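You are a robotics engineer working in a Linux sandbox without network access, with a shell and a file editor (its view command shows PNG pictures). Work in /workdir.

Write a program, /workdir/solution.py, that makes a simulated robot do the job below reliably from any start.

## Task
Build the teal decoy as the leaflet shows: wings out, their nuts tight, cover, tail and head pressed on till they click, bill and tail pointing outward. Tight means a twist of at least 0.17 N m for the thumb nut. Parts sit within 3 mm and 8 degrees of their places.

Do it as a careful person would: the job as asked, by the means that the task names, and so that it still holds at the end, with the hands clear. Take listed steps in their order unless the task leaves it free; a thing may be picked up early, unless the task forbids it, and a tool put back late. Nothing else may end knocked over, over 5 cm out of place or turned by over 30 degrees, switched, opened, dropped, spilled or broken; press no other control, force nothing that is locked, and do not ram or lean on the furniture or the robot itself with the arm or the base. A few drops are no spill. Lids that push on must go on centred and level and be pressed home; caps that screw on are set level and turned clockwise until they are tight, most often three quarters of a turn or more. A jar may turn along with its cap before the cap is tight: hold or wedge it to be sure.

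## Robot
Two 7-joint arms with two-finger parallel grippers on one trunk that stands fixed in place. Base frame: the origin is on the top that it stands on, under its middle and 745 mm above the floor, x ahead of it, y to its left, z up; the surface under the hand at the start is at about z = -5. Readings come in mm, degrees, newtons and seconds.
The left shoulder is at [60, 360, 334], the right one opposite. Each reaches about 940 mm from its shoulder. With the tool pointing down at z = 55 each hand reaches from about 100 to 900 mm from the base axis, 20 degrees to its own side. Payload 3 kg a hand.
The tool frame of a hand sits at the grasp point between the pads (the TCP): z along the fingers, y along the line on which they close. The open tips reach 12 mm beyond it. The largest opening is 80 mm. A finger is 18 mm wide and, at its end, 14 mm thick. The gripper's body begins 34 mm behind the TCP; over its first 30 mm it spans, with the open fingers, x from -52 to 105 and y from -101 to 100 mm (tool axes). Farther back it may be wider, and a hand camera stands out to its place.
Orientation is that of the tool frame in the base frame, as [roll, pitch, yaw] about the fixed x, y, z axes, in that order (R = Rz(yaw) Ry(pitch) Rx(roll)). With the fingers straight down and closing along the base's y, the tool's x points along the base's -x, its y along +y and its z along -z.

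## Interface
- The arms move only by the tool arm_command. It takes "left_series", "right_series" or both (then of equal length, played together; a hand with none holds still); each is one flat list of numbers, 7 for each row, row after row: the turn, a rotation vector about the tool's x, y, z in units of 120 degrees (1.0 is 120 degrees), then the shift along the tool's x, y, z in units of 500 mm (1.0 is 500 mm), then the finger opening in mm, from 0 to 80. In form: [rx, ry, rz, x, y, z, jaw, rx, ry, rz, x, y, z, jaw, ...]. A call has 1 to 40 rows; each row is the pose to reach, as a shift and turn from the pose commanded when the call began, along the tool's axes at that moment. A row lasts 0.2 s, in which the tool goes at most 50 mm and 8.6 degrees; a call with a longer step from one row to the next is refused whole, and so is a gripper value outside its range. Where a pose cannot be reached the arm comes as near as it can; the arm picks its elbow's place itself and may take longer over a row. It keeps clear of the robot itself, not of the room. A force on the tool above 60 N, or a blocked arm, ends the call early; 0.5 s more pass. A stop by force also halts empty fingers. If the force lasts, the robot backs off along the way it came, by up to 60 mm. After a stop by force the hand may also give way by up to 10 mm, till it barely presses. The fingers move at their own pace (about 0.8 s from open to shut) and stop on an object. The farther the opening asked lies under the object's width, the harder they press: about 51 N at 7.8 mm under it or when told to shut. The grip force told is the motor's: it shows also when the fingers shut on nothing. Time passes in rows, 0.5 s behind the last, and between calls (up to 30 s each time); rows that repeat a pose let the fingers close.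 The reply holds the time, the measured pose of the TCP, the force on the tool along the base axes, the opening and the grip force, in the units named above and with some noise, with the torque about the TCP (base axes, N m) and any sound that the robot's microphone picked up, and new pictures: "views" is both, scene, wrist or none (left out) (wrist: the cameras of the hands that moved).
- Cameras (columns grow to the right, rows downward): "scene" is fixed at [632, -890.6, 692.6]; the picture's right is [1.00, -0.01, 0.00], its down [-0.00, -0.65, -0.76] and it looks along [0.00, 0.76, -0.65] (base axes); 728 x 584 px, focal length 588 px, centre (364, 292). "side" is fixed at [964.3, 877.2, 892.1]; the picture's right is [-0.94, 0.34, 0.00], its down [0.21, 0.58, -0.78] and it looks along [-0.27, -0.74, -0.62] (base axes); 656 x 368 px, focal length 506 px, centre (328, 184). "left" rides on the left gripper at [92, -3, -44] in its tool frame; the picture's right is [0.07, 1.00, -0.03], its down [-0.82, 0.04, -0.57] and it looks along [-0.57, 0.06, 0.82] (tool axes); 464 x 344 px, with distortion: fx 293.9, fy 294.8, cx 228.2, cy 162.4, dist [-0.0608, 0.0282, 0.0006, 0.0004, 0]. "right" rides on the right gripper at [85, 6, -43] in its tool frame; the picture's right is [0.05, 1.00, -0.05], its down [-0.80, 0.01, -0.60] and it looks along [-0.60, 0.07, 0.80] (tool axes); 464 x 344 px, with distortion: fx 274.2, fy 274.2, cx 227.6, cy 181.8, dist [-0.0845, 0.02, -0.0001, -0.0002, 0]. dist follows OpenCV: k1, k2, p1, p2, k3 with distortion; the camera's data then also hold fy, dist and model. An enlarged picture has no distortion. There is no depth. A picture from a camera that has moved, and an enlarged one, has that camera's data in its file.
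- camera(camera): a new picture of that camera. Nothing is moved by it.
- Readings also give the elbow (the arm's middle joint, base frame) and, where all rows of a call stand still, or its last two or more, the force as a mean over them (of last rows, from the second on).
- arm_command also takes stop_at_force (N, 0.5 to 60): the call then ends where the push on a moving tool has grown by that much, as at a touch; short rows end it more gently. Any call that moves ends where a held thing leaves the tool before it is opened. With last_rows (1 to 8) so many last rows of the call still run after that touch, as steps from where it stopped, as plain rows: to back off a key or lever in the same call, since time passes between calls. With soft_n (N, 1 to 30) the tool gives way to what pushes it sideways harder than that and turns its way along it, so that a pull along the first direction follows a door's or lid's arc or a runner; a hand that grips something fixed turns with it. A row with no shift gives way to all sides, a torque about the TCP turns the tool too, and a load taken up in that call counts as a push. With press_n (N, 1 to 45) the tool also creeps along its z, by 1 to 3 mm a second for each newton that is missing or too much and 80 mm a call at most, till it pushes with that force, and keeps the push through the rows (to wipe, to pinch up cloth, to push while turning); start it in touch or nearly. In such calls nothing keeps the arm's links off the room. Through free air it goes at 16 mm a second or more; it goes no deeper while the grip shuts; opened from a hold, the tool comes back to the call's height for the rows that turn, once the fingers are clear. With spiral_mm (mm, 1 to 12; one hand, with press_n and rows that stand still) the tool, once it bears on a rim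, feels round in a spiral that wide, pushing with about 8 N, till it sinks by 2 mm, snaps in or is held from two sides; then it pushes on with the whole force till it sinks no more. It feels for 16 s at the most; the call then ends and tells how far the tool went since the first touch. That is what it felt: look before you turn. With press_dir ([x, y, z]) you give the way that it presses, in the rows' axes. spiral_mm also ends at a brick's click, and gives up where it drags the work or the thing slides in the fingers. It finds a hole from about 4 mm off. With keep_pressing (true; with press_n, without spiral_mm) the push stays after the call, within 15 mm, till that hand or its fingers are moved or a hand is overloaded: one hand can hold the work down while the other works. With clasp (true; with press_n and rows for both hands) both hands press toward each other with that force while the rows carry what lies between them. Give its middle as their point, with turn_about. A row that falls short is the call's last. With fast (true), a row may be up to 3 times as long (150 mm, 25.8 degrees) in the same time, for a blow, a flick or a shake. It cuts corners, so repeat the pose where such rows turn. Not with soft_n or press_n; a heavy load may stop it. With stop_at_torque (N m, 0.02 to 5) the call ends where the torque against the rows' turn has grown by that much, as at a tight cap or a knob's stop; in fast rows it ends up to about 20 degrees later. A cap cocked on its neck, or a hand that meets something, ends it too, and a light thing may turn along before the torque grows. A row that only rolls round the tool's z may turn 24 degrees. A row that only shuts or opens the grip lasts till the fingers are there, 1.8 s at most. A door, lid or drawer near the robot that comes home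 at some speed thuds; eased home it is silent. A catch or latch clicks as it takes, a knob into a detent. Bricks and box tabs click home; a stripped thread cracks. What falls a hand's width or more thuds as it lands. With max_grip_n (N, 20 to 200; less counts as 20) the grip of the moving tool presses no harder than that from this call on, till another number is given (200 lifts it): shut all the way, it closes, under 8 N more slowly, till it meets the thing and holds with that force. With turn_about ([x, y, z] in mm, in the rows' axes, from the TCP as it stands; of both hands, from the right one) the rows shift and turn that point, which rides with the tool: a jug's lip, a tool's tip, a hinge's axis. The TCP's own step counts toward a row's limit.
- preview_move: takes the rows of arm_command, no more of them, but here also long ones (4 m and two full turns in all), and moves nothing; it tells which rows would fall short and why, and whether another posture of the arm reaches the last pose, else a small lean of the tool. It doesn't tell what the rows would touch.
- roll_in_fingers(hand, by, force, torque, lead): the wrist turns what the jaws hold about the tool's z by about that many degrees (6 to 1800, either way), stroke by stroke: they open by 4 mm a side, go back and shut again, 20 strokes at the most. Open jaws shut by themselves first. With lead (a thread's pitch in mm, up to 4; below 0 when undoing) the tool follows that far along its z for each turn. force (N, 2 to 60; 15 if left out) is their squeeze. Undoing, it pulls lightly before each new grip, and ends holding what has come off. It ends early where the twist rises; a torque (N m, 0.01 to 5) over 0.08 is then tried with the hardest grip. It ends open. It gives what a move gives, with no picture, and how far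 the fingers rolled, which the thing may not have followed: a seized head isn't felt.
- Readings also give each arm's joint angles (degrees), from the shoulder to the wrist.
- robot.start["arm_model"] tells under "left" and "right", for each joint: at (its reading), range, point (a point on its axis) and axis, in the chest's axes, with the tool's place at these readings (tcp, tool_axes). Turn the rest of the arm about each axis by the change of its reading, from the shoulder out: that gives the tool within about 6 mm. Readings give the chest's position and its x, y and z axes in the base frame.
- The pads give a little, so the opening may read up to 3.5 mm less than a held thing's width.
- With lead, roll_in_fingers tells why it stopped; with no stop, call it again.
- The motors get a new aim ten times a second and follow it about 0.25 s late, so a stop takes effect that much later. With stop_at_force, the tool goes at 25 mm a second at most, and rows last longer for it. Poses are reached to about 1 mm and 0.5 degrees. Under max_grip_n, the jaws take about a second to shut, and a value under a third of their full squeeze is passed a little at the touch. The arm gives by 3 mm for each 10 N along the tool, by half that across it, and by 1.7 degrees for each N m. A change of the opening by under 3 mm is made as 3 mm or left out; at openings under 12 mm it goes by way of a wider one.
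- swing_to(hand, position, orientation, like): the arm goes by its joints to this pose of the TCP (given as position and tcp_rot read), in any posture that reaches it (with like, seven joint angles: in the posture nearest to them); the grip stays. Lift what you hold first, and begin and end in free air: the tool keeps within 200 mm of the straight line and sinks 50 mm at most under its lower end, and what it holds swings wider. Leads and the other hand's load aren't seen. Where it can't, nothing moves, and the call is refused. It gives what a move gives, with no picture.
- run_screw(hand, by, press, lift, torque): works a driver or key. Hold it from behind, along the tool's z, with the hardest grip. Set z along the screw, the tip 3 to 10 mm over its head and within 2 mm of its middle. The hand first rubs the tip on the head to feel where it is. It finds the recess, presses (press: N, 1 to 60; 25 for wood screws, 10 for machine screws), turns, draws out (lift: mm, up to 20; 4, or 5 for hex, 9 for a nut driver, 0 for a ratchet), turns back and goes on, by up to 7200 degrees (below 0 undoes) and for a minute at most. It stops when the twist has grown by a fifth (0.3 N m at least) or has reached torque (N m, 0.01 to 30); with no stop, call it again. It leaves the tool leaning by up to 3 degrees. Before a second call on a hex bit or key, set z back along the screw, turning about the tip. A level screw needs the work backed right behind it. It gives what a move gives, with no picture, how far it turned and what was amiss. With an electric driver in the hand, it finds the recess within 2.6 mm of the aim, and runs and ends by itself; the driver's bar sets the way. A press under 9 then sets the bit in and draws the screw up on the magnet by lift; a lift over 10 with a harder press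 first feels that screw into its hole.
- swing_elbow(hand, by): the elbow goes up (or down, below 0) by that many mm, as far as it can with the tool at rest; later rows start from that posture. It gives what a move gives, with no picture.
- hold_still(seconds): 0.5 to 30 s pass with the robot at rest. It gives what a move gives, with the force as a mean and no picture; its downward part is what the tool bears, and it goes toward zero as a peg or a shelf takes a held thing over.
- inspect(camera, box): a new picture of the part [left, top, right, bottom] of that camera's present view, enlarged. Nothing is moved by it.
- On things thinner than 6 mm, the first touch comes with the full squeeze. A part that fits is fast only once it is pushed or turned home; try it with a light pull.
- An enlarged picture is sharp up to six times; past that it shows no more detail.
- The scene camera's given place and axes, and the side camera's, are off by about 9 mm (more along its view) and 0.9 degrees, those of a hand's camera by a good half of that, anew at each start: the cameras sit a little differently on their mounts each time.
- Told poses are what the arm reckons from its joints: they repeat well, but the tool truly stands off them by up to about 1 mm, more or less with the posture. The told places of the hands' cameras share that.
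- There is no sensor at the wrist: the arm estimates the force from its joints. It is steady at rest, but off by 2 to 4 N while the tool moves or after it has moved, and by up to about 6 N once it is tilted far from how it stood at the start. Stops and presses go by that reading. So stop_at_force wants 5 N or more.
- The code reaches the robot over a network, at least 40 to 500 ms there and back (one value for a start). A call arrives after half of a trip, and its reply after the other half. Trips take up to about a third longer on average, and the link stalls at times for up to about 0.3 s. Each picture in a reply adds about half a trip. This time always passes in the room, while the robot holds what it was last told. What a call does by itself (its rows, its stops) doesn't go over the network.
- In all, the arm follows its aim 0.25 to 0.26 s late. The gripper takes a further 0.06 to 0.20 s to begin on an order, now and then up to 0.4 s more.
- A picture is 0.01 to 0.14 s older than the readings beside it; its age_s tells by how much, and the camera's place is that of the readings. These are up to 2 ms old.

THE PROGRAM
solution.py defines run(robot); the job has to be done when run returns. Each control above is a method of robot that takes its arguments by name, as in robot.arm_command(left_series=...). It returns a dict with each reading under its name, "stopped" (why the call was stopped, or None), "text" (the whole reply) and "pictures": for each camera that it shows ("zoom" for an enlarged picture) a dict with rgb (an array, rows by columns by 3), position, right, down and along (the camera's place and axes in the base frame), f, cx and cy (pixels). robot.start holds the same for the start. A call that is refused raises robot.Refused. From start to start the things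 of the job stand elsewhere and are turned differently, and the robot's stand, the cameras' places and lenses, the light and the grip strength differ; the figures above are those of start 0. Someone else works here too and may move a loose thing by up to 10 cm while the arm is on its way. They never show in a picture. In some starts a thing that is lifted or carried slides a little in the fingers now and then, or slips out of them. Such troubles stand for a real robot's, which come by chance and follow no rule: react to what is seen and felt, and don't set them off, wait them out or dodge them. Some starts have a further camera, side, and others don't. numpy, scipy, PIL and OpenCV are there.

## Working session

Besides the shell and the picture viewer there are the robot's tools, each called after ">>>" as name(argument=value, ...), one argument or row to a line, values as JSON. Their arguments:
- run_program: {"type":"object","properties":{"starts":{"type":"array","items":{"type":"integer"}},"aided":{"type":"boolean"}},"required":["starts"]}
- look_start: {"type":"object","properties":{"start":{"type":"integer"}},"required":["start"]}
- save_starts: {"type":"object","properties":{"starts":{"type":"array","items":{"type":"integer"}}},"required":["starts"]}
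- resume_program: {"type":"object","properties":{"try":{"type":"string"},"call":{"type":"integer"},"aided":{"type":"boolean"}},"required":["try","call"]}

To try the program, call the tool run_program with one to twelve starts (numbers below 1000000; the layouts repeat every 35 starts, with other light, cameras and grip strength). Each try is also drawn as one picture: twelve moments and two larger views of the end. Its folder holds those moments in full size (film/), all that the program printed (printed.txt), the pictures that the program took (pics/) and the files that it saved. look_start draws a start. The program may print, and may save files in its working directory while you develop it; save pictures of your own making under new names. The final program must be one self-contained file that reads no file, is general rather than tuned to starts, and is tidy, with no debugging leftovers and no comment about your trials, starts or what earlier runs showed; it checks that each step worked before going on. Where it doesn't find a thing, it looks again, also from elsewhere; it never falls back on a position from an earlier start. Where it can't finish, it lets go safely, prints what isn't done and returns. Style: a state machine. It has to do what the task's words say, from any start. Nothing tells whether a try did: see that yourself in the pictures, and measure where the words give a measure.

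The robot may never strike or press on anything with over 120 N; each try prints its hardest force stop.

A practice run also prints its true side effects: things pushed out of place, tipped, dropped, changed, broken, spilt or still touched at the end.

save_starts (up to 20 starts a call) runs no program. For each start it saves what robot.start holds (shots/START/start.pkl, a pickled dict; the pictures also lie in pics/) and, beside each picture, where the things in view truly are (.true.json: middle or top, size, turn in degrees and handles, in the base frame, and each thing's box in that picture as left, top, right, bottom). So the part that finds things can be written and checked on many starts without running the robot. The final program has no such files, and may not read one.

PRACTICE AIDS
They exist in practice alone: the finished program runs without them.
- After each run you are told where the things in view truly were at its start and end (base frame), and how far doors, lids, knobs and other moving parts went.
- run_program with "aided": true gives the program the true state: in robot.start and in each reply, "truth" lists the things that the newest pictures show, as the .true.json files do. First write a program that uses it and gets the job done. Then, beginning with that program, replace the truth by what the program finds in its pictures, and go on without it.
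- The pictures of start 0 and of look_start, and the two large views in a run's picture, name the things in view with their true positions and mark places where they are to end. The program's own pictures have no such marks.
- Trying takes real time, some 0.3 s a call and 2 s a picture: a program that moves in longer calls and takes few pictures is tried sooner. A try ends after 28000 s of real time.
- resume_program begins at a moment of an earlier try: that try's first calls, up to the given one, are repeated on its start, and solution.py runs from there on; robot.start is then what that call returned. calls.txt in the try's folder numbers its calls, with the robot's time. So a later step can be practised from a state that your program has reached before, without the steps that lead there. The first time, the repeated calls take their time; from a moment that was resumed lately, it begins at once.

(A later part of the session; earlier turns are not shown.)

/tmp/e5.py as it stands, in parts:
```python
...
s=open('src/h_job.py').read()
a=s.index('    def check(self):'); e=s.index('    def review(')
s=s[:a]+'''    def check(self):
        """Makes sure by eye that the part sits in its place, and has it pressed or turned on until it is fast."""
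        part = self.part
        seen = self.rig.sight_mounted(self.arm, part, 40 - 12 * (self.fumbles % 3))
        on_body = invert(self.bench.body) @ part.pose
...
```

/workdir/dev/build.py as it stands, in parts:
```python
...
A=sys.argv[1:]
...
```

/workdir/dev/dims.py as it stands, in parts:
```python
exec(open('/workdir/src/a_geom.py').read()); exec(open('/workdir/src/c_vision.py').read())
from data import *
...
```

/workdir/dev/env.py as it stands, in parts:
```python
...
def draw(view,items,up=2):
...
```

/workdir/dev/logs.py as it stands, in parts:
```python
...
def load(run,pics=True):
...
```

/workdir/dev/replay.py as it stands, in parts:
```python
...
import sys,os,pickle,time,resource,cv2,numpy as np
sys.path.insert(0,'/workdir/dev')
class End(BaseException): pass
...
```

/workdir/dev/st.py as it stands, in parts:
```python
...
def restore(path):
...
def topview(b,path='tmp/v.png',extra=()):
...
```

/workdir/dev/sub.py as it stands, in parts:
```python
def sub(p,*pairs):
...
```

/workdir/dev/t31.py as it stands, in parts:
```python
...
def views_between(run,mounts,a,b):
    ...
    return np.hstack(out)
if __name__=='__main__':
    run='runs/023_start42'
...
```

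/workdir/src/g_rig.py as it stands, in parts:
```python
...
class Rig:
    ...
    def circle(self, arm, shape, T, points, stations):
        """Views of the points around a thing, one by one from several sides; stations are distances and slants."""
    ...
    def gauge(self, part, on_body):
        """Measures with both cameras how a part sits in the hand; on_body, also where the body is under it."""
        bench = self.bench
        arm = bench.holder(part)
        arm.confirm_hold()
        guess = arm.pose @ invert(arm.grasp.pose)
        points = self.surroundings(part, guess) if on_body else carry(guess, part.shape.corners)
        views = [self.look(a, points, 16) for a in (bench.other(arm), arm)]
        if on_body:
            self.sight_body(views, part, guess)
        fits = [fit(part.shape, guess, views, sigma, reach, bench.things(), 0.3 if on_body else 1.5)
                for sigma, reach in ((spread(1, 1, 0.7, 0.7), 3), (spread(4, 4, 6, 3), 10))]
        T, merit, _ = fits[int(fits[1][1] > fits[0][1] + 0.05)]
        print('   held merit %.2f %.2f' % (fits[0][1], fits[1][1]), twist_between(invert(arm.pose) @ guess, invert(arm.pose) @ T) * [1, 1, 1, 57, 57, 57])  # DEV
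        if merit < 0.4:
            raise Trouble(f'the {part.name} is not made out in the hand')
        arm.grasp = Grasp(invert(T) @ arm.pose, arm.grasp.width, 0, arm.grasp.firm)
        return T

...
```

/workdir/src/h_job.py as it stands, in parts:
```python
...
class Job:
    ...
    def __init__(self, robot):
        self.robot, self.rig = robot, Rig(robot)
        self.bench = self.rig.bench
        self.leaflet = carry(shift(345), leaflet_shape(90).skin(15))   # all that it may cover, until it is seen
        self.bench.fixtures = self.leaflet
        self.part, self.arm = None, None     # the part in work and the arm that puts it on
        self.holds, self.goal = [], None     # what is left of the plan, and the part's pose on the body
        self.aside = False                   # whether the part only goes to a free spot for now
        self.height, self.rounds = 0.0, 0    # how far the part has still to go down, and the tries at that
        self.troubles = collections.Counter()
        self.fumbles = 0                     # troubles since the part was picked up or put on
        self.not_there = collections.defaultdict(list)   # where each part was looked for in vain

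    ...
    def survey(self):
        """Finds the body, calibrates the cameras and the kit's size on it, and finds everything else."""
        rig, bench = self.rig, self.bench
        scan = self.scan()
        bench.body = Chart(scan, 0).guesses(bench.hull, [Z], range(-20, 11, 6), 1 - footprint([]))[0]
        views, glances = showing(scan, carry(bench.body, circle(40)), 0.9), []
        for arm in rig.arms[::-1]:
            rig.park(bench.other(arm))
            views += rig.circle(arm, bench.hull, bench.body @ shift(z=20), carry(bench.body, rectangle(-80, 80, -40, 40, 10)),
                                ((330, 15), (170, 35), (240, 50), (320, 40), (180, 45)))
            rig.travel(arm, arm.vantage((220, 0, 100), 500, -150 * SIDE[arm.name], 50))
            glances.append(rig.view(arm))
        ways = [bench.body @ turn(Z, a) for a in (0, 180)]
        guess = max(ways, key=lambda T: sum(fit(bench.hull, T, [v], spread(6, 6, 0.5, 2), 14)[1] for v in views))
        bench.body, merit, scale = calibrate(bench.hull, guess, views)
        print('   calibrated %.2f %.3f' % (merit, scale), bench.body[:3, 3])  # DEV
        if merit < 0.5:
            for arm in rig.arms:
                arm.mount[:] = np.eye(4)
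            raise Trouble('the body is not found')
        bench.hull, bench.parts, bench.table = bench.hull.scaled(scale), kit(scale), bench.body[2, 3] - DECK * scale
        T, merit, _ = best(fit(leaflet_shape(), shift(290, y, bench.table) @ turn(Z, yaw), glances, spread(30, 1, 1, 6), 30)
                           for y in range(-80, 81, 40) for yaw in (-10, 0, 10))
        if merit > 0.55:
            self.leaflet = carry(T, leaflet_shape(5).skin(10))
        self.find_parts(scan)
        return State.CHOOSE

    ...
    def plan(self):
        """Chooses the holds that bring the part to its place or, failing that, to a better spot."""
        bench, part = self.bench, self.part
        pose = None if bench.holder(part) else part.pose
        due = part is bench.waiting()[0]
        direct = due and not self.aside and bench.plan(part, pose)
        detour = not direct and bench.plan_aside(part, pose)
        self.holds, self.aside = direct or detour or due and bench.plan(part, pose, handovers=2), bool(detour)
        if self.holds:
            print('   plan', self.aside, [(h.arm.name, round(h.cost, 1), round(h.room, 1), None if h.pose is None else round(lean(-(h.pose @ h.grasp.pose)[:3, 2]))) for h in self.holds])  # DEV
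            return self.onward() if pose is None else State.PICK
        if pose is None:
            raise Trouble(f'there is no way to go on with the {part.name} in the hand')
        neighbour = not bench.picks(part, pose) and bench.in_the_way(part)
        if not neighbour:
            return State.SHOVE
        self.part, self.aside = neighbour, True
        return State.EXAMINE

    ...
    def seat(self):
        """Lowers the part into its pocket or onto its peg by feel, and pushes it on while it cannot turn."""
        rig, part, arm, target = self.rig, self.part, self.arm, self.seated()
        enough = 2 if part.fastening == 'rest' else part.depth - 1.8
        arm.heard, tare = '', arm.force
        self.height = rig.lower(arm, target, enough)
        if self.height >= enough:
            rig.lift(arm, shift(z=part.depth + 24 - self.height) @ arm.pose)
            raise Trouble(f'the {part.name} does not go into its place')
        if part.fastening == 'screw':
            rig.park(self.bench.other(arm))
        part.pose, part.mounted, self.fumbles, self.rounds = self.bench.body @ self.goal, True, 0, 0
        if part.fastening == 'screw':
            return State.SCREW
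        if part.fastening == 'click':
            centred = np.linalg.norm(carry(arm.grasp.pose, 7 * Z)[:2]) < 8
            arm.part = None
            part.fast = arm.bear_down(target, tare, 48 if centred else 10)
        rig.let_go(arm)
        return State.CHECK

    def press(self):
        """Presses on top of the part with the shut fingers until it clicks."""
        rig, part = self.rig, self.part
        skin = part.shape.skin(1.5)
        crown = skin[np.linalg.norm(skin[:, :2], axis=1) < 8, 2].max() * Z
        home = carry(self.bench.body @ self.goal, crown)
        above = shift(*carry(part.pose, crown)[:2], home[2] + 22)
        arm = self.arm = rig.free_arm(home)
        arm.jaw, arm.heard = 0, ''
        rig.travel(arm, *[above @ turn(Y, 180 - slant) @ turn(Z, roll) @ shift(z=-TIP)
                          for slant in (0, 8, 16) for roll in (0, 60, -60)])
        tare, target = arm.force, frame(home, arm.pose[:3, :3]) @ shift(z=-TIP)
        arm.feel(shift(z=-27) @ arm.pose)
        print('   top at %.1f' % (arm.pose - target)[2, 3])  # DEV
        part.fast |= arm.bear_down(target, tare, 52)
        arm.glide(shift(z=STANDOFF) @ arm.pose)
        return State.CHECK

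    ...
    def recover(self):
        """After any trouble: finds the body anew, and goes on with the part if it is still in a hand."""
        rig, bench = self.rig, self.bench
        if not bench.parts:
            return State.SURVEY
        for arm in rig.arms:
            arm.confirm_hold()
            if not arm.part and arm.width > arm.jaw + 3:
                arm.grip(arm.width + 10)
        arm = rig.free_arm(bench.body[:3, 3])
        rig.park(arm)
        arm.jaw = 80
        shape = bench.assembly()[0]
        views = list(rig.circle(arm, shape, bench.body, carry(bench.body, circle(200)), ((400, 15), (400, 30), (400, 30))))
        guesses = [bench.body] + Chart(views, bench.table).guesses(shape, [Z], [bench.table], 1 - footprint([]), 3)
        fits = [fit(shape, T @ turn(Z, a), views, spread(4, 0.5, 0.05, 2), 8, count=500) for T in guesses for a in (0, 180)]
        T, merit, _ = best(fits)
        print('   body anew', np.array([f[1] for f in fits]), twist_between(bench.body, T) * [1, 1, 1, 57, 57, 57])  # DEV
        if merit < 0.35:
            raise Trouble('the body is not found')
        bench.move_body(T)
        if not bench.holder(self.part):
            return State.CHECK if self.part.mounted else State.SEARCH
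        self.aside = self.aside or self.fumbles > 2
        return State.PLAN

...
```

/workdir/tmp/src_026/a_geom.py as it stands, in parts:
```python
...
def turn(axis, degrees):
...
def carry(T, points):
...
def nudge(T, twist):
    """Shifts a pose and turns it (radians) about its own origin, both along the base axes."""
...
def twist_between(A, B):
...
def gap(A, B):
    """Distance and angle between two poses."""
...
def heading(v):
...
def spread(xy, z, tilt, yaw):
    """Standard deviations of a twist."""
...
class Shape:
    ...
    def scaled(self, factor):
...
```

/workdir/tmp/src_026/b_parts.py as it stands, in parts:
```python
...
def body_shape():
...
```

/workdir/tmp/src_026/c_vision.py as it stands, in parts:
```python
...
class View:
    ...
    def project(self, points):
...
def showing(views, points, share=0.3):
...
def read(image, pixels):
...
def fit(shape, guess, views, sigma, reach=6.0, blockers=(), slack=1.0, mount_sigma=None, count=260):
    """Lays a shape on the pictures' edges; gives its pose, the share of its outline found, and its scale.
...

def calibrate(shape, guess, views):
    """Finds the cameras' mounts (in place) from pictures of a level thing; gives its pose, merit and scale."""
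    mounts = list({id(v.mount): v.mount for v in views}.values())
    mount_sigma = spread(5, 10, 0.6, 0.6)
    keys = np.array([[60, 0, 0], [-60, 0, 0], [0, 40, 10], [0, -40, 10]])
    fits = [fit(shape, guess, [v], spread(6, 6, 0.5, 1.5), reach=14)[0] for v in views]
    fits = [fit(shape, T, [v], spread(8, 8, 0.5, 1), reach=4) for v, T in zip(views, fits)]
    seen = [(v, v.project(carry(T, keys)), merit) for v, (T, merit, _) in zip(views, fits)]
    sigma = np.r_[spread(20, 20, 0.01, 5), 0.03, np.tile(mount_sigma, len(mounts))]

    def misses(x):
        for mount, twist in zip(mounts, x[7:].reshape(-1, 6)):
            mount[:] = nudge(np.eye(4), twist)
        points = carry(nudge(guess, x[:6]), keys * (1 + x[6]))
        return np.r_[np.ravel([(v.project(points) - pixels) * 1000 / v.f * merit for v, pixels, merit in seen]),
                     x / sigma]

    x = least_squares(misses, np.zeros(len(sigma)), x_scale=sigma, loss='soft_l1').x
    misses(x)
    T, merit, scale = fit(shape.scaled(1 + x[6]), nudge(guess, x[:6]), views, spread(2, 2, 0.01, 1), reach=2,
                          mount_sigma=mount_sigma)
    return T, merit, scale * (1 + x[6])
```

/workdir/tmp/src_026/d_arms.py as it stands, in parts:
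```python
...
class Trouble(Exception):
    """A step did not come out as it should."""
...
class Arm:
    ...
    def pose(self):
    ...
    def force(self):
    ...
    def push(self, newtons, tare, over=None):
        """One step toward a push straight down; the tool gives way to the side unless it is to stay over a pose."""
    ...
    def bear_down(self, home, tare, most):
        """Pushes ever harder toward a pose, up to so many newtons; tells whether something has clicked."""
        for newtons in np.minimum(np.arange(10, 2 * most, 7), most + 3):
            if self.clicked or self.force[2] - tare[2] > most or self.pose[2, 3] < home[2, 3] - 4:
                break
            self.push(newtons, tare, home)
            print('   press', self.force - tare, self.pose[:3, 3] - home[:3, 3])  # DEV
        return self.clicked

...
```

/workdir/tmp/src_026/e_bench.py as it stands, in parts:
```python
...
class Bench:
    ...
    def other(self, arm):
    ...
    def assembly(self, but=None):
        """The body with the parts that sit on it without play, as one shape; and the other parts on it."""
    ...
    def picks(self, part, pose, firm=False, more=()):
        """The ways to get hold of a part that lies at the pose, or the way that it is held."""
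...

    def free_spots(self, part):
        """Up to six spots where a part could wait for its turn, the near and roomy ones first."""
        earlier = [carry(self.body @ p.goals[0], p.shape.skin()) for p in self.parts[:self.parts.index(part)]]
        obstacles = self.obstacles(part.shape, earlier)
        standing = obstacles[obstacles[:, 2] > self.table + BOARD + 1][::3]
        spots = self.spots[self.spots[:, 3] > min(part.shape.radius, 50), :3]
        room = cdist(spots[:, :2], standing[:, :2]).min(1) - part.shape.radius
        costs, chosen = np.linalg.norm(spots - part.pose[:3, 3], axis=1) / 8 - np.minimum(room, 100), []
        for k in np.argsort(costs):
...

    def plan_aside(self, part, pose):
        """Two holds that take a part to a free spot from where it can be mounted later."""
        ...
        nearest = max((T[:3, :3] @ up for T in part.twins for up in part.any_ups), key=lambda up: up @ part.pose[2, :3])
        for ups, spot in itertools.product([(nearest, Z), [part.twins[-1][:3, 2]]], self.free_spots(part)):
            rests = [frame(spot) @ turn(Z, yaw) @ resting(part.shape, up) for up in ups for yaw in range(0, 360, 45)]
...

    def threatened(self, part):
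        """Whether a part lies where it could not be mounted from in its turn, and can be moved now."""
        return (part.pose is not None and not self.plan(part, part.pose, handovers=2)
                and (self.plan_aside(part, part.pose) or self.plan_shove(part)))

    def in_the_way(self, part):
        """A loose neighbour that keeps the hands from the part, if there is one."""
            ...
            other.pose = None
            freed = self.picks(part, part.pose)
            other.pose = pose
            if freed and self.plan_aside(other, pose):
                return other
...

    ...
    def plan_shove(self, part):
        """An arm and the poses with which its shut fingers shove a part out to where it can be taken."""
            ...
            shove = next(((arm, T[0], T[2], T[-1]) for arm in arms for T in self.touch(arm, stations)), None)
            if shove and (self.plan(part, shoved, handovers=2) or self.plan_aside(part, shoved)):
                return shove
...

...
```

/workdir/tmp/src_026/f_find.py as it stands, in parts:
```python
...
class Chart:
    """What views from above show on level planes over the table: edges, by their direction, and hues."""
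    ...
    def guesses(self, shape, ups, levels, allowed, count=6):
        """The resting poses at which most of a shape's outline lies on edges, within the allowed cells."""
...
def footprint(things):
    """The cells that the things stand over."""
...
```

```bash
cd /workdir && grep "body anew" runs/026_start54/out.txt | head -4; echo; grep -h "body anew" runs/02[3-6]*/out.txt | sed 's/.*anew \[\([^]]*\)\].*/\1/' | awk '{m=0;for(i=1;i<=NF;i++)if($i>m)m=$i; printf "%s/%s ",m,$2}' | cut -c1-900; echo; grep -B9 -A3 -m1 "passed its limit" runs/026_start50/out.txt | cut -c1-140; sed -n '/^PICK cover/,/^SET_ASIDE cover/p' runs/026_start52/out.txt | grep -E "held|took|plan" | cut -c1-120; cat > dev/t37.py <<'EOF'
from t31 import *
run='runs/026_start54'; st=sorted(glob.glob(run+'/state_*'),key=os.path.getmtime)[-1]
job,b,L=restore(st); M=[a.mount for a in b.arms]
V=views_between(run,M,148,156); sh=b.assembly()[0]
cv2.imwrite('tmp/v.png',np.hstack([cv2.resize(draw(v,[(sh,b.body)],2),(560,420),interpolation=cv2.INTER_AREA) for v in V[:2]]))
print([v.f for v in V],[fit(sh,b.body,[v],spread(4,.5,.05,2),8,count=500)[1] for v in V])
EOF
python3 dev/t37.py
```

```text
   body anew [0.32 0.25 0.28 0.24 0.31 0.25 0.31 0.25] [ 6.22  0.02  0.28  0.   -0.   -0.92]
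   body anew [0.32 0.24 0.28 0.25 0.31 0.24 0.31 0.23] [ 6.18  0.3   0.31  0.   -0.   -1.06]
   body anew [0.32 0.24 0.31 0.24 0.28 0.25 0.31 0.23] [ 4.39 -1.   -0.31  0.   -0.   -1.43]
   body anew [0.28 0.24 0.27 0.24 0.31 0.24 0.31 0.22] [ 6.13  0.04  1.74 -0.19  0.32 -1.1 ]

0.51/0.32 0.49/0.33 0.5/0.33 0.49/0.32 0.5/0.33 0.5/0.33 0.5/0.33 0.5/0.33 0.49/0.18 0.53/0.22 0.53/0.22 0.5/0.18 0.5/0.19 0.61/0.41 0.54/0.33 0.55/0.35 0.55/0.35 0.55/0.34 0.55/0.34 0.55/0.35 0.55/0.35 0.55/0.35 0.55/0.35 0.58/0.38 0.52/0.34 0.52/0.34 0.49/0.19 0.56/0.34 0.48/0.22 0.5/0.2 0.49/0.21 0.52/0.21 0.5/0.21 0.53/0.32 0.5/0.19 0.45/0.32 0.53/0.3 0.45/0.25 0.62/0.42 0.5/0.29 0.5/0.28 0.5/0.28 0.46/0.33 0.49/0.28 0.32/0.25 0.32/0.24 0.32/0.24 0.31/0.24 0.32/0.24 0.31/0.24 0.32/0.24 0.31/0.25 0.51/0.29 0.55/0.29 0.53/0.31 0.53/0.31 

      [357 arm_command] stopped in row 17 (left hand): the force on the tool changed by as much as was asked; the commanded pose now lies on
   short 8.7 [-0.9  0.1  0.7] [0.28 0.6  8.72]
   press [-2.8  4.2  5.8] [0.08 0.4  8.62]
   press [-4.7  2.7 15.3] [-0.22  0.4   8.32]
   press [-6.   3.8 20. ] [-0.22  0.4   8.32]
   press [-6.6  2.4 26.6] [-0.52  0.4   7.72]
   press [-6.6  5.1 34.9] [-0.62  0.4   7.72]
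   press [-6.3  5.3 40.8] [-0.62  0.4   7.62]
   press [-2.1  4.4 42.7] [ 0.78 -0.1   5.72]
      [365 arm_command] stops so far: 1, the hardest at 75 N | stopped in row 2 (left hand): the force on the tool passed its limit at 75 N 
   press [-2.1  1.5  0.5] [-0.42  0.1   2.72]
      [366 arm_command] stops so far: 1, the hardest at 75 N
   press [-6.3  4.4 10. ] [-0.42  0.2   2.72]
   took 50.8 51.5 [1.2 0.5 2. ] [0.19 0.32]
   held merit 0.28 0.30 [-0.74 -0.21  2.54 -0.04  1.06 -0.15]
   plan False [('left', 0, 0, None), ('left', 1.0, 3.9, 0)]
   held merit 0.27 0.32 [-1.16  2.35 -1.15 -0.44 -0.13 -1.02]
   plan False [('left', 0, 0, None), ('left', 1.0, 3.9, 0)]
   held merit 0.18 0.37 [ 1.94 -1.68  2.81 -2.15 -0.39 -2.18]
   plan True [('left', 0, 0, None), ('left', 1.5, 2.1, 0)]
   took 50.8 51.5 [ 1.6 -1.9  1.5] [0.74 0.45]
   held merit 0.76 0.76 [-0.35 -0.33  0.4   0.25  0.34 -0.15]
   plan False [('right', 1.0, 5.2, 0), ('right', 1.0, 3.7, 0)]
   took 26.7 27.6 [ 0.1 -0.2  1.4] [0.47 0.33]
   held merit 0.64 0.65 [-0.18 -0.51  0.37  0.69  1.91 -0.44]
   plan False [('left', 0.9, 6.3, 3), ('left', 1.0, 3.7, 0)]
   took 26.7 27.6 [ 1.7 -2.   2.1] [0.35 0.58]
   held merit 0.30 0.65 [-0.28  0.23  0.42  0.44  3.96  0.03]
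   plan False [('right', 0.6, 8.6, 0), ('right', 0.7, 6.1, 0)]
   plan True [('right', 2.0, 5.3, 30), ('right', 2.0, 4.7, 30)]
   took 23.2 24.9 [-0.4 -0.9  0.5] [1.04 0.27]
   plan False [('left', 0.7, 8.8, 0), ('left', 0.7, 6.1, 0)]
   took 23.2 24.9 [ 1.  -0.8  2.3] [0.62 0.26]
   held merit 0.68 0.68 [0.06 0.13 0.26 0.1  0.05 0.  ]
   plan False [('right', 0.6, 8.7, 0), ('right', 0.8, 5.7, 0)]
   took 23.2 24.9 [-1.8 -0.5  0.1] [0.36 0.26]
      [404 arm_command] stopped in row 8 (right hand): the held thing left the tool; the commanded pose is now the measu
   plan True [('right', 1.2, 5.7, 15), ('right', 1.2, 6.3, 15)]
   took 23.6 24.9 [-0.3 -1.   1.2] [0.92 0.34]
   plan False [('right', 0.6, 8.9, 0), ('right', 0.8, 5.7, 0)]
   took 23.2 24.8 [-0.3  0.   0.1] [0.88 0.26]
   held merit 0.64 0.64 [-0.47  0.93  0.18 -0.08 -0.27  0.01]
   plan False [('left', 1.0, 5.5, 0), ('left', 1.0, 4.3, 0)]
   took 30.7 31.6 [0.7 0.4 1.7] [1.16 0.22]
   held merit 0.69 0.69 [ 0.14  0.61  0.44 -0.06  0.03 -0.19]
   plan False [('right', 0.7, 23.6, 12), ('left', 2.4, 26.2, 44), ('left', 2.4, 26.2, 0)]
   took 37.8 36.4 [ 0.2 -0.6 -1.1] [0.55 0.34]
   held merit 0.69 0.70 [-0.73  0.25  0.08  0.17  0.27  0.38]
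   took 34.4 38.0 [2.  1.6 0.7] [0.72 0.17]
   held merit 0.63 0.63 [ 0.42 -0.13 -0.57  0.6  -0.09  0.12]
[299.5, 320.4, 322.1] [np.float64(0.5245609830027409), np.float64(0.4531966094104105), np.float64(0.45979296178951906)]
```

View /workdir/tmp/v.png

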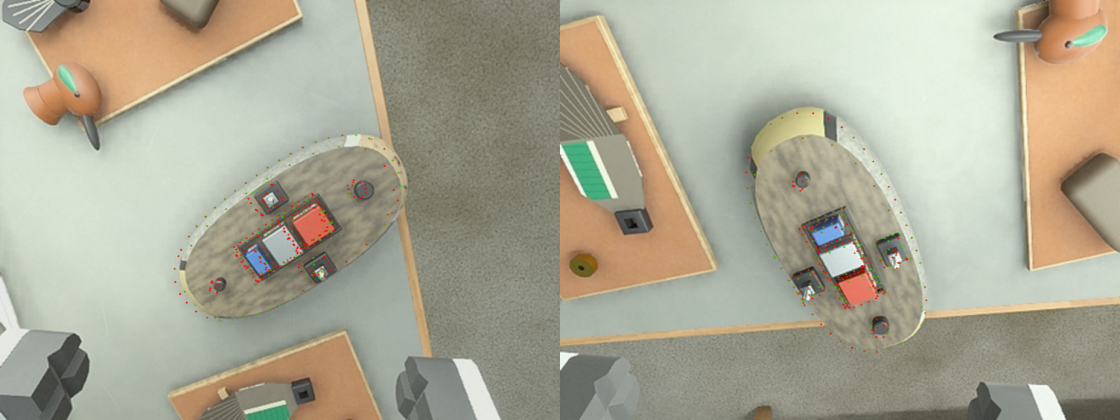

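```bash
cd /workdir && cat > dev/t38.py <<'EOF'
from t31 import *
def calib_views(run):
    st=sorted(glob.glob(run+'/state_*'),key=lambda s:int(s.split('_')[-1][:-4]))[0]; R=pickle.load(open(st,'rb')); M=[m.copy() for m in R['mounts']]
    V=views_between(run,M,0,R['n']); return R,M,showing(V[:24],carry(R['body'],circle(40)),0.9)+V[24:29]+V[30:35]
def report(hull,B,views,M):
    for m in M:
        F=[(v,*fit(hull,B,[v],spread(4,.01,.01,1),8)) for v in views if v.mount is m]
        print('  ',(twist_between(np.eye(4),m)*[1,1,1,57,57,57]).round(1),' '.join('%.0f:%.2f/%.1f'%(np.linalg.norm((v.pose-B)[:3,3]),k,gap(B,T)[0]) for v,T,k,_ in F))
if __name__=='__main__':
  for run in [r for a in sys.argv[1:] for r in sorted(glob.glob('runs/'+a+'*'))]:
    R,M,views=calib_views(run); print(run[5:],R['body'][:3,3],'%.3f'%R['scale']); report(body_shape().scaled(R['scale']),R['body'],views,M)
EOF
python3 dev/t38.py 026
```

```text
026_start46 [569.41 -62.07  57.74] 0.981
   [ -3.8   1.8 -13.7  -0.3  -0.   -0.4] 417:0.62/0.4 600:0.50/0.3 334:0.66/0.4 176:0.56/0.5 249:0.53/0.5 327:0.56/0.4 187:0.63/0.3
   [ 1.2 -1.2 -1.3 -0.1  0.1  0.4] 504:0.60/0.2 321:0.60/0.4 163:0.63/0.2 237:0.58/0.5 314:0.64/0.5 174:0.66/0.6
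026_start50 [573.25  41.28  60.2 ] 0.957
   [ 0.9  1.  -0.2  0.1  0.5 -0.4] 375:0.62/0.7 516:0.62/0.6 330:0.74/0.4 170:0.67/0.6 245:0.64/0.8 319:0.70/0.6 176:0.71/0.4
   [-0.9 -3.6 -5.5 -0.2  0.4 -0. ] 401:0.61/0.7 337:0.61/0.7 179:0.53/0.3 251:0.59/0.9 323:0.64/0.6 183:0.63/1.0
026_start52 [603.64   7.15  63.87] 1.030
   [ 1.9 -1.1 -5.6 -0.2  0.6 -0.1] 547:0.63/0.2 336:0.68/0.4 178:0.64/0.1 247:0.63/0.1 326:0.65/0.0 185:0.61/0.3
   [ 4.  -3.5  9.8 -0.4  0.5  0.3] 324:0.60/0.1 162:0.66/0.2 234:0.64/0.5 310:0.67/0.1 172:0.72/0.3
026_start54 [650.63  21.92  60.03] 1.025
   [-4.2 10.7 11.8  1.1  1.3 -0.2] 333:0.68/3.6 179:0.62/0.5 236:0.64/3.1 318:0.58/4.2 183:0.66/0.5
   [ 1.1 -4.6 10.6 -0.1  0.5 -1. ] 338:0.67/0.2 179:0.64/0.2 249:0.67/0.4 322:0.66/0.3 176:0.66/1.5
026_start70 [534.44 -32.29  57.1 ] 0.981
   [ 3.  -4.9  1.5  0.2 -0.   0.2] 389:0.69/0.4 337:0.69/0.2 177:0.67/0.3 246:0.64/0.6 325:0.64/0.3 185:0.71/0.5
   [-1.7 -0.5  1.2  0.3  0.1  0. ] 372:0.70/0.0 519:0.69/0.9 338:0.71/0.4 177:0.69/0.2 246:0.60/0.3 326:0.72/0.0 185:0.73/0.2
026_start71 [599.06 -22.41  62.17] 1.001
   [-2.3  1.7 -8.1 -0.3  0.2 -0. ] 402:0.65/0.1 568:0.62/0.3 336:0.68/0.3 178:0.66/0.5 249:0.67/0.3 324:0.64/0.2 185:0.63/0.4
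   [ 4.2  3.8  7.2  0.2  0.3 -0.7] 522:0.62/0.6 322:0.65/0.6 160:0.69/0.2 230:0.68/0.5 310:0.68/0.5 171:0.64/0.5
026_start80 [633.46 114.84  57.76] 0.984
   [ 2.7  3.6 -0.6  0.1 -0.2  0.1] 390:0.63/0.3 432:0.67/0.2 482:0.64/0.1 333:0.76/0.2 176:0.66/0.0 240:0.60/0.2 320:0.66/0.2 186:0.73/0.4
   [-2.7  7.2 -4.2 -0.1  0.3 -0.5] 454:0.74/0.4 335:0.76/0.4 177:0.72/0.2 250:0.70/0.2 326:0.72/0.1 185:0.71/0.3
026_start95 [527.94  38.95  63.3 ] 1.039
   [ -1.2   3.7 -13.1  -0.1   0.3   0.3] 379:0.63/0.6 341:0.62/0.9 181:0.69/0.3 250:0.67/0.6 329:0.63/0.7 193:0.66/0.5
   [ 4.2  1.1  0.8 -0.6  0.1  0.2] 383:0.55/0.5 325:0.58/0.5 165:0.67/0.5 237:0.62/0.5 317:0.64/0.4 175:0.64/0.3
```

```bash
cd /workdir && cat > dev/t39.py <<'EOF'
from t38 import *
run='runs/026_start54'; R,M,views=calib_views(run); hull=body_shape()
for m in M: m[:]=np.eye(4)
V=views_between(run,M,0,R['n']); G=Chart(V[:24],0).guesses(hull,[Z],range(-20,11,6),1-footprint([]))[0]; print(G[:3,3],heading(G[:,0]),heading(R['body'][:,0]))
G=min((G@turn(Z,a) for a in (0,180)),key=lambda T:gap(T,R['body'])[1])
for v in views:
    T=fit(hull,G,[v],spread(6,6,.5,1.5),14); T2=fit(hull,T[0],[v],spread(8,8,.5,1),4); print('%.2f %.2f'%(T[1],T2[1]),T2[0][:3,3])
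B,m,k=calibrate(hull,G,views); print(B[:3,3],m,k); report(hull.scaled(k),B,views,M)
B,m,k2=calibrate(hull.scaled(k),B,views); print(B[:3,3],m,k*k2); report(hull.scaled(k*k2),B,views,M)
EOF
python3 dev/t39.py
```

```text
[641.16  15.57  74.  ] -153.0 -154.69804863442135
0.69 0.69 [654.74  20.9   79.58]
0.68 0.68 [646.07  18.95  73.6 ]
0.67 0.67 [645.2   13.1   73.12]
0.67 0.67 [660.19  18.62  77.06]
0.68 0.69 [655.58  28.64  73.02]
0.27 0.31 [642.06  28.17  78.26]
0.66 0.66 [635.36  21.96  69.46]
0.19 0.19 [643.11   4.97  70.23]
0.17 0.18 [636.68  19.62  73.49]
0.20 0.20 [652.68   7.78  78.52]
[650.63  21.92  60.03] 0.545452730614544 1.0246582334372363
   [-4.2 10.7 11.8  1.1  1.3 -0.2] 333:0.68/3.6 179:0.62/0.5 236:0.64/3.1 318:0.58/4.2 183:0.66/0.5
   [ 1.1 -4.6 10.6 -0.1  0.5 -1. ] 338:0.67/0.2 179:0.64/0.2 249:0.67/0.4 322:0.66/0.3 176:0.66/1.5
[650.93  21.5   60.56] 0.6736767470772428 1.0266979322146845
   [-1.4  9.2 11.5  0.5  0.3 -0.1] 333:0.70/0.8 179:0.64/0.4 235:0.65/1.8 317:0.64/1.2 183:0.67/0.2
   [ 1.2 -3.7  9.6 -0.   0.4 -0.6] 338:0.67/0.4 180:0.66/0.2 250:0.64/0.5 323:0.67/0.6 176:0.68/1.4
```

```bash
cd /workdir && cat > /tmp/e7.py <<'EOF'
import sys,re; sys.path.insert(0,'/workdir/dev')
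from sub import sub
s=open('src/c_vision.py').read()
a=s.index('def calibrate(')
s=s[:a]+'''def calibrate(shape, guess, views):
    """Finds the cameras' mounts (in place) from pictures of a level thing; gives its pose, merit and scale."""
    mounts = list({id(v.mount): v.mount for v in views}.values())
    mount_sigma = spread(5, 10, 0.6, 0.6)
    keys = np.array([[60, 0, 0], [-60, 0, 0], [0, 40, 10], [0, -40, 10]])
    sigma = np.r_[spread(20, 20, 0.01, 5), 0.03, np.tile(mount_sigma, len(mounts))]

    def misses(x, sightings):
        for mount, twist in zip(mounts, x[7:].reshape(-1, 6)):
            mount[:] = nudge(np.eye(4), twist)
        points = carry(nudge(guess, x[:6]), keys * (1 + x[6]))
        return np.r_[np.ravel([(v.project(points) - pixels) * 650 / v.f for v, pixels in sightings]), x / sigma]

    x = np.zeros(len(sigma))
    for _ in range(3):
        sized, sightings = shape.scaled(1 + x[6]), []
        for view in views:
            T = fit(sized, nudge(guess, x[:6]), [view], spread(6, 6, 0.5, 1.5), reach=14)[0]
            T, merit, _ = fit(sized, T, [view], spread(8, 8, 0.5, 1), reach=4)
            if merit > 0.45:
                sightings.append((view, view.project(carry(T, keys * (1 + x[6])))))
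        x = least_squares(misses, x, x_scale=sigma, loss='soft_l1', args=[sightings]).x
        misses(x, sightings)
    T, merit, scale = fit(shape.scaled(1 + x[6]), nudge(guess, x[:6]), views, spread(2, 2, 0.01, 1), reach=2,
                          mount_sigma=mount_sigma)
    return T, merit * len(sightings) / len(views), scale * (1 + x[6])
'''
open('src/c_vision.py','w').write(s)
sub('src/h_job.py','''        if merit < 0.5:
            for arm in rig.arms:''','''        if merit < 0.56 - 0.04 * self.troubles[None]:
            for arm in rig.arms:''')
EOF
python3 /tmp/e7.py; cat > dev/t39.py <<'EOF'
from t38 import *
hull=body_shape()
for run in [r for a in sys.argv[1:] for r in sorted(glob.glob('runs/'+a+'*'))]:
    R,M,_=calib_views(run)
    for m in M: m[:]=np.eye(4)
    V=views_between(run,M,0,R['n']); GG=Chart(V[:24],0).guesses(hull,[Z],range(-20,11,6),1-footprint([])); G=GG[0]
    views=showing(V[:24],carry(G,circle(40)),0.9)+V[24:29]+V[30:35]
    W=[G@turn(Z,a) for a in (0,180)]; S=np.array([np.mean([fit(hull,T,[v],spread(6,6,.5,2),14)[1] for v in views]) for T in W]); t=time.time()
    B,m,k=calibrate(hull,W[S.argmax()],views); t=time.time()-t
    F=[fit(hull.scaled(k),B,[v],spread(4,.01,.01,1),8) for v in views]
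    print(run[9:],(G-B)[:3,3].round(),S,'%.2f %.3f'%(m,k-R['scale']),(B-R['body'])[:3,3].round(1),'worst %.1f, %.0fs'%(max(gap(B,f[0])[0] for f in F),t),flush=True)
EOF
python3 dev/t39.py 024 025 > tmp/a.txt & python3 dev/t39.py 026 022; wait; cat tmp/a.txt
```

```text
start46 [ -0.   2. -14.] [0.6  0.35] 0.61 0.000 [ 0. -0. -0.] worst 0.6, 7s
start50 [-0. -7. -4.] [0.64 0.38] 0.65 -0.000 [-0. -0. -0.] worst 1.0, 5s
start52 [-1. -3. -2.] [0.65 0.37] 0.66 -0.000 [ 0. -0. -0.] worst 0.5, 5s
start54 [-10.  -6.  13.] [0.49 0.31] 0.67 0.002 [ 0.3 -0.4  0.5] worst 1.8, 5s
start70 [ 1. -1.  5.] [0.68 0.4 ] 0.69 0.000 [ 0. -0.  0.] worst 0.9, 6s
start71 [-2.  1. -6.] [0.65 0.37] 0.67 0.000 [-0. -0. -0.] worst 0.6, 5s
start80 [-4.  0. -2.] [0.69 0.41] 0.71 -0.000 [-0.  0. -0.] worst 0.5, 3s
start95 [-3.  1. -7.] [0.63 0.37] 0.65 0.000 [-0.  0. -0.] worst 0.9, 4s
start12 [-0.  1.  2.] [0.69 0.4 ] 0.70 -0.000 [-0. -0.  0.] worst 0.5, 6s
start22 [-3. -2. -4.] [0.65 0.39] 0.67 -0.000 [0. 0. 0.] worst 0.7, 5s
start5 [-6.  5. -2.] [0.66 0.34] 0.67 -0.000 [ 0. -0. -0.] worst 0.4, 4s
start9 [-2.  3. 10.] [0.66 0.38] 0.67 -0.000 [ 0.  0. -0.] worst 0.3, 5s
start42 [ 0.  3. -9.] [0.62 0.35] 0.64 0.000 [ 0. -0.  0.] worst 0.6, 7s
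start44 [ 3. -2.  4.] [0.64 0.36] 0.65 -0.000 [0. 0. 0.] worst 0.3, 5s
start53 [ -6. -12. -10.] [0.54 0.37] 0.68 -0.000 [ 0.  0. -0.] worst 0.4, 6s
start61 [-1.  4.  5.] [0.61 0.34] 0.62 0.000 [-0. -0.  0.] worst 0.3, 6s
start45 [ 3.  1. -8.] [0.68 0.39] 0.69 0.000 [-0. -0. -0.] worst 0.7, 6s
start51 [ 3. -4. -6.] [0.66 0.37] 0.68 0.000 [ 0. -0.  0.] worst 0.7, 5s
start56 [ 1. -2. -5.] [0.64 0.37] 0.65 -0.000 [-0.  0.  0.] worst 0.4, 5s
start58 [-1. -6. -4.] [0.61 0.35] 0.62 0.000 [-0.  0.  0.] worst 0.9, 8s
start60 [ 7.  8. 10.] [0.56 0.35] 0.68 0.000 [ 0.  -0.   0.2] worst 0.4, 5s
start62 [ 7. -1. -5.] [0.66 0.36] 0.67 0.000 [ 0.  0. -0.] worst 0.4, 4s
start67 [ 4. -5. -1.] [0.6  0.35] 0.62 -0.001 [-0.1 -0.2  1. ] worst 1.5, 5s
```

```bash
cd /workdir && cat > /tmp/e8.py <<'EOF'
import sys,re; sys.path.insert(0,'/workdir/dev')
from sub import sub
sub('src/d_arms.py','''        for newtons in np.minimum(np.arange(10, 2 * most, 7), most + 3):
            if self.clicked or self.force[2] - tare[2] > most or self.pose[2, 3] < home[2, 3] - 4:
                break
            self.push(newtons, tare, home)
''','''        for _ in range(14):
            newtons = self.force[2] - tare[2]
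            if self.clicked or newtons > most or self.pose[2, 3] < home[2, 3] - 4:
                break
            self.push(newtons + 6.5, tare, home if self.width < 5 else None)
''')
sub('src/h_job.py','''            centred = np.linalg.norm(carry(arm.grasp.pose, 7 * Z)[:2]) < 8
            arm.part = None
            part.fast = arm.bear_down(target, tare, 48 if centred else 10)
''','''            arm.part, centred = None, np.linalg.norm(carry(arm.grasp.pose, 7 * Z)[:2]) < 8
            part.fast = arm.bear_down(target, tare, 18 if centred else 8)
            if centred and arm.pose[2, 3] < target[2, 3] + 6:
                part.fast = arm.bear_down(target, tare, 46)
''',"arm.bear_down(target, tare, 52)","arm.bear_down(target, tare, 49)",
"        if merit < 0.35:\n            raise Trouble('the body is not found')","        if merit < 0.43 - 0.04 * self.troubles[self.part]:\n            raise Trouble('the body is not found')",
"        detour = not direct and bench.plan_aside(part, pose)\n","        detour = not direct and bench.plan_aside(part, pose, self.cramped)\n",
"        self.part, self.aside = neighbour, True\n","        self.part, self.cramped = neighbour, part\n",
"        self.aside = False\n        if self.part.pose is None","        self.aside, self.cramped = False, None\n        if self.part.pose is None",
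"        self.height, self.rounds = 0.0, 0 ","        self.cramped = None                  # the part that it is taken out of the way of\n        self.height, self.rounds = 0.0, 0 ",
"        neighbour = not bench.picks(part, pose) and bench.in_the_way(part)\n","        neighbour = not self.cramped and bench.in_the_way(part)\n")
sub('src/e_bench.py','''    def free_spots(self, part):
        """Up to six spots where a part could wait for its turn, the near and roomy ones first."""''','''    def free_spots(self, part, cramped=None):
        """Up to six spots for a part to wait for its turn, well away from a cramped one; the near and roomy first."""''',
'''        room = cdist(spots[:, :2], standing[:, :2]).min(1) - part.shape.radius
''','''        if cramped and cramped.pose is not None:
            spots = spots[np.linalg.norm(spots - cramped.pose[:3, 3], axis=1) > 140 + part.shape.radius]
        room = cdist(spots[:, :2], standing[:, :2]).min(1) - part.shape.radius
''',
"def plan_aside(self, part, pose):","def plan_aside(self, part, pose, cramped=None):","self.free_spots(part)):","self.free_spots(part, cramped)):",
'''            freed = self.picks(part, part.pose)
            other.pose = pose
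            if freed and self.plan_aside(other, pose):''','''            freed = self.movable(part, part.pose)
            other.pose = pose
            if freed and self.plan_aside(other, pose, part):''',
"            if shove and (self.plan(part, shoved, handovers=2) or self.plan_aside(part, shoved)):","            if shove and self.movable(part, shoved):",
'''    def threatened(self''','''    def movable(self, part, pose):
        return self.picks(part, pose) and (self.plan(part, pose, handovers=2) or self.plan_aside(part, pose))

    def threatened(self''',
"and (self.plan_aside(part, part.pose) or self.plan_shove(part)))","and (self.plan_aside(part, part.pose) or self.in_the_way(part) or self.plan_shove(part)))")
EOF
python3 /tmp/e8.py; cat > dev/t40.py <<'EOF'
from st import *
job,b,L=restore('runs/026_start95/state_207.pkl'); p=b.parts[1]; t=time.time()
n=b.in_the_way(p); print(n and n.name,time.time()-t); 
if n: print(b.plan_aside(n,n.pose,p)[1].pose[:3,3])
s=b.plan_shove(p); print(s and (s[0].name,s[2][:3,3],s[3][:3,3]),time.time()-t); topview(b)
EOF
python3 dev/t40.py
```

```text
receiver 1.8335790634155273
[360.   444.    -3.22]
None 14.426815748214722
```

View /workdir/tmp/v.png

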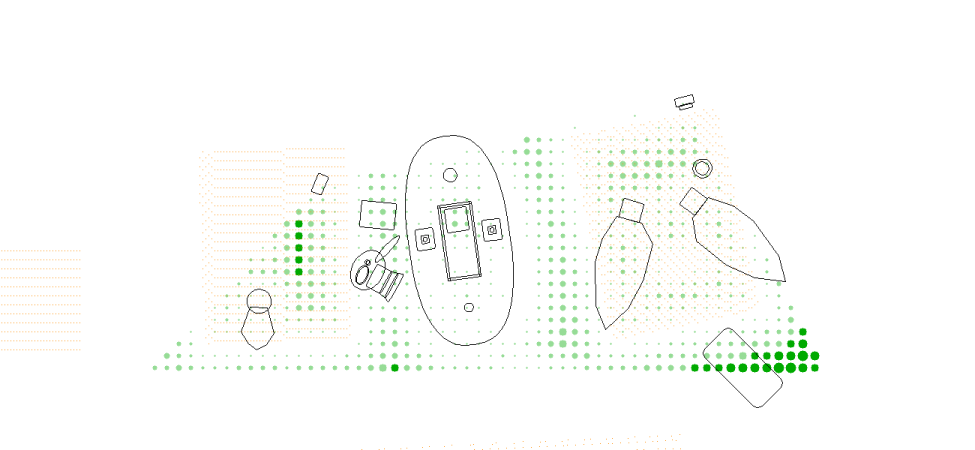

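```bash
cd /workdir && python3 dev/build.py logwrap && wc -l solution.py src/*.py && python3 -c "import solution" && ls runs | tail -12 && df -h /workdir | tail -1
```

```text
2049 lines
  2049 solution.py
   256 src/a_geom.py
   177 src/b_parts.py
   220 src/c_vision.py
   235 src/d_arms.py
   322 src/e_bench.py
   185 src/f_find.py
   205 src/g_rig.py
   395 src/h_job.py
  4044 total
025_start58
025_start60
025_start62
025_start67
026_start46
026_start50
026_start52
026_start54
026_start70
026_start71
026_start80
026_start95
/dev/vda        252G  5.2G   76G   7% /
```

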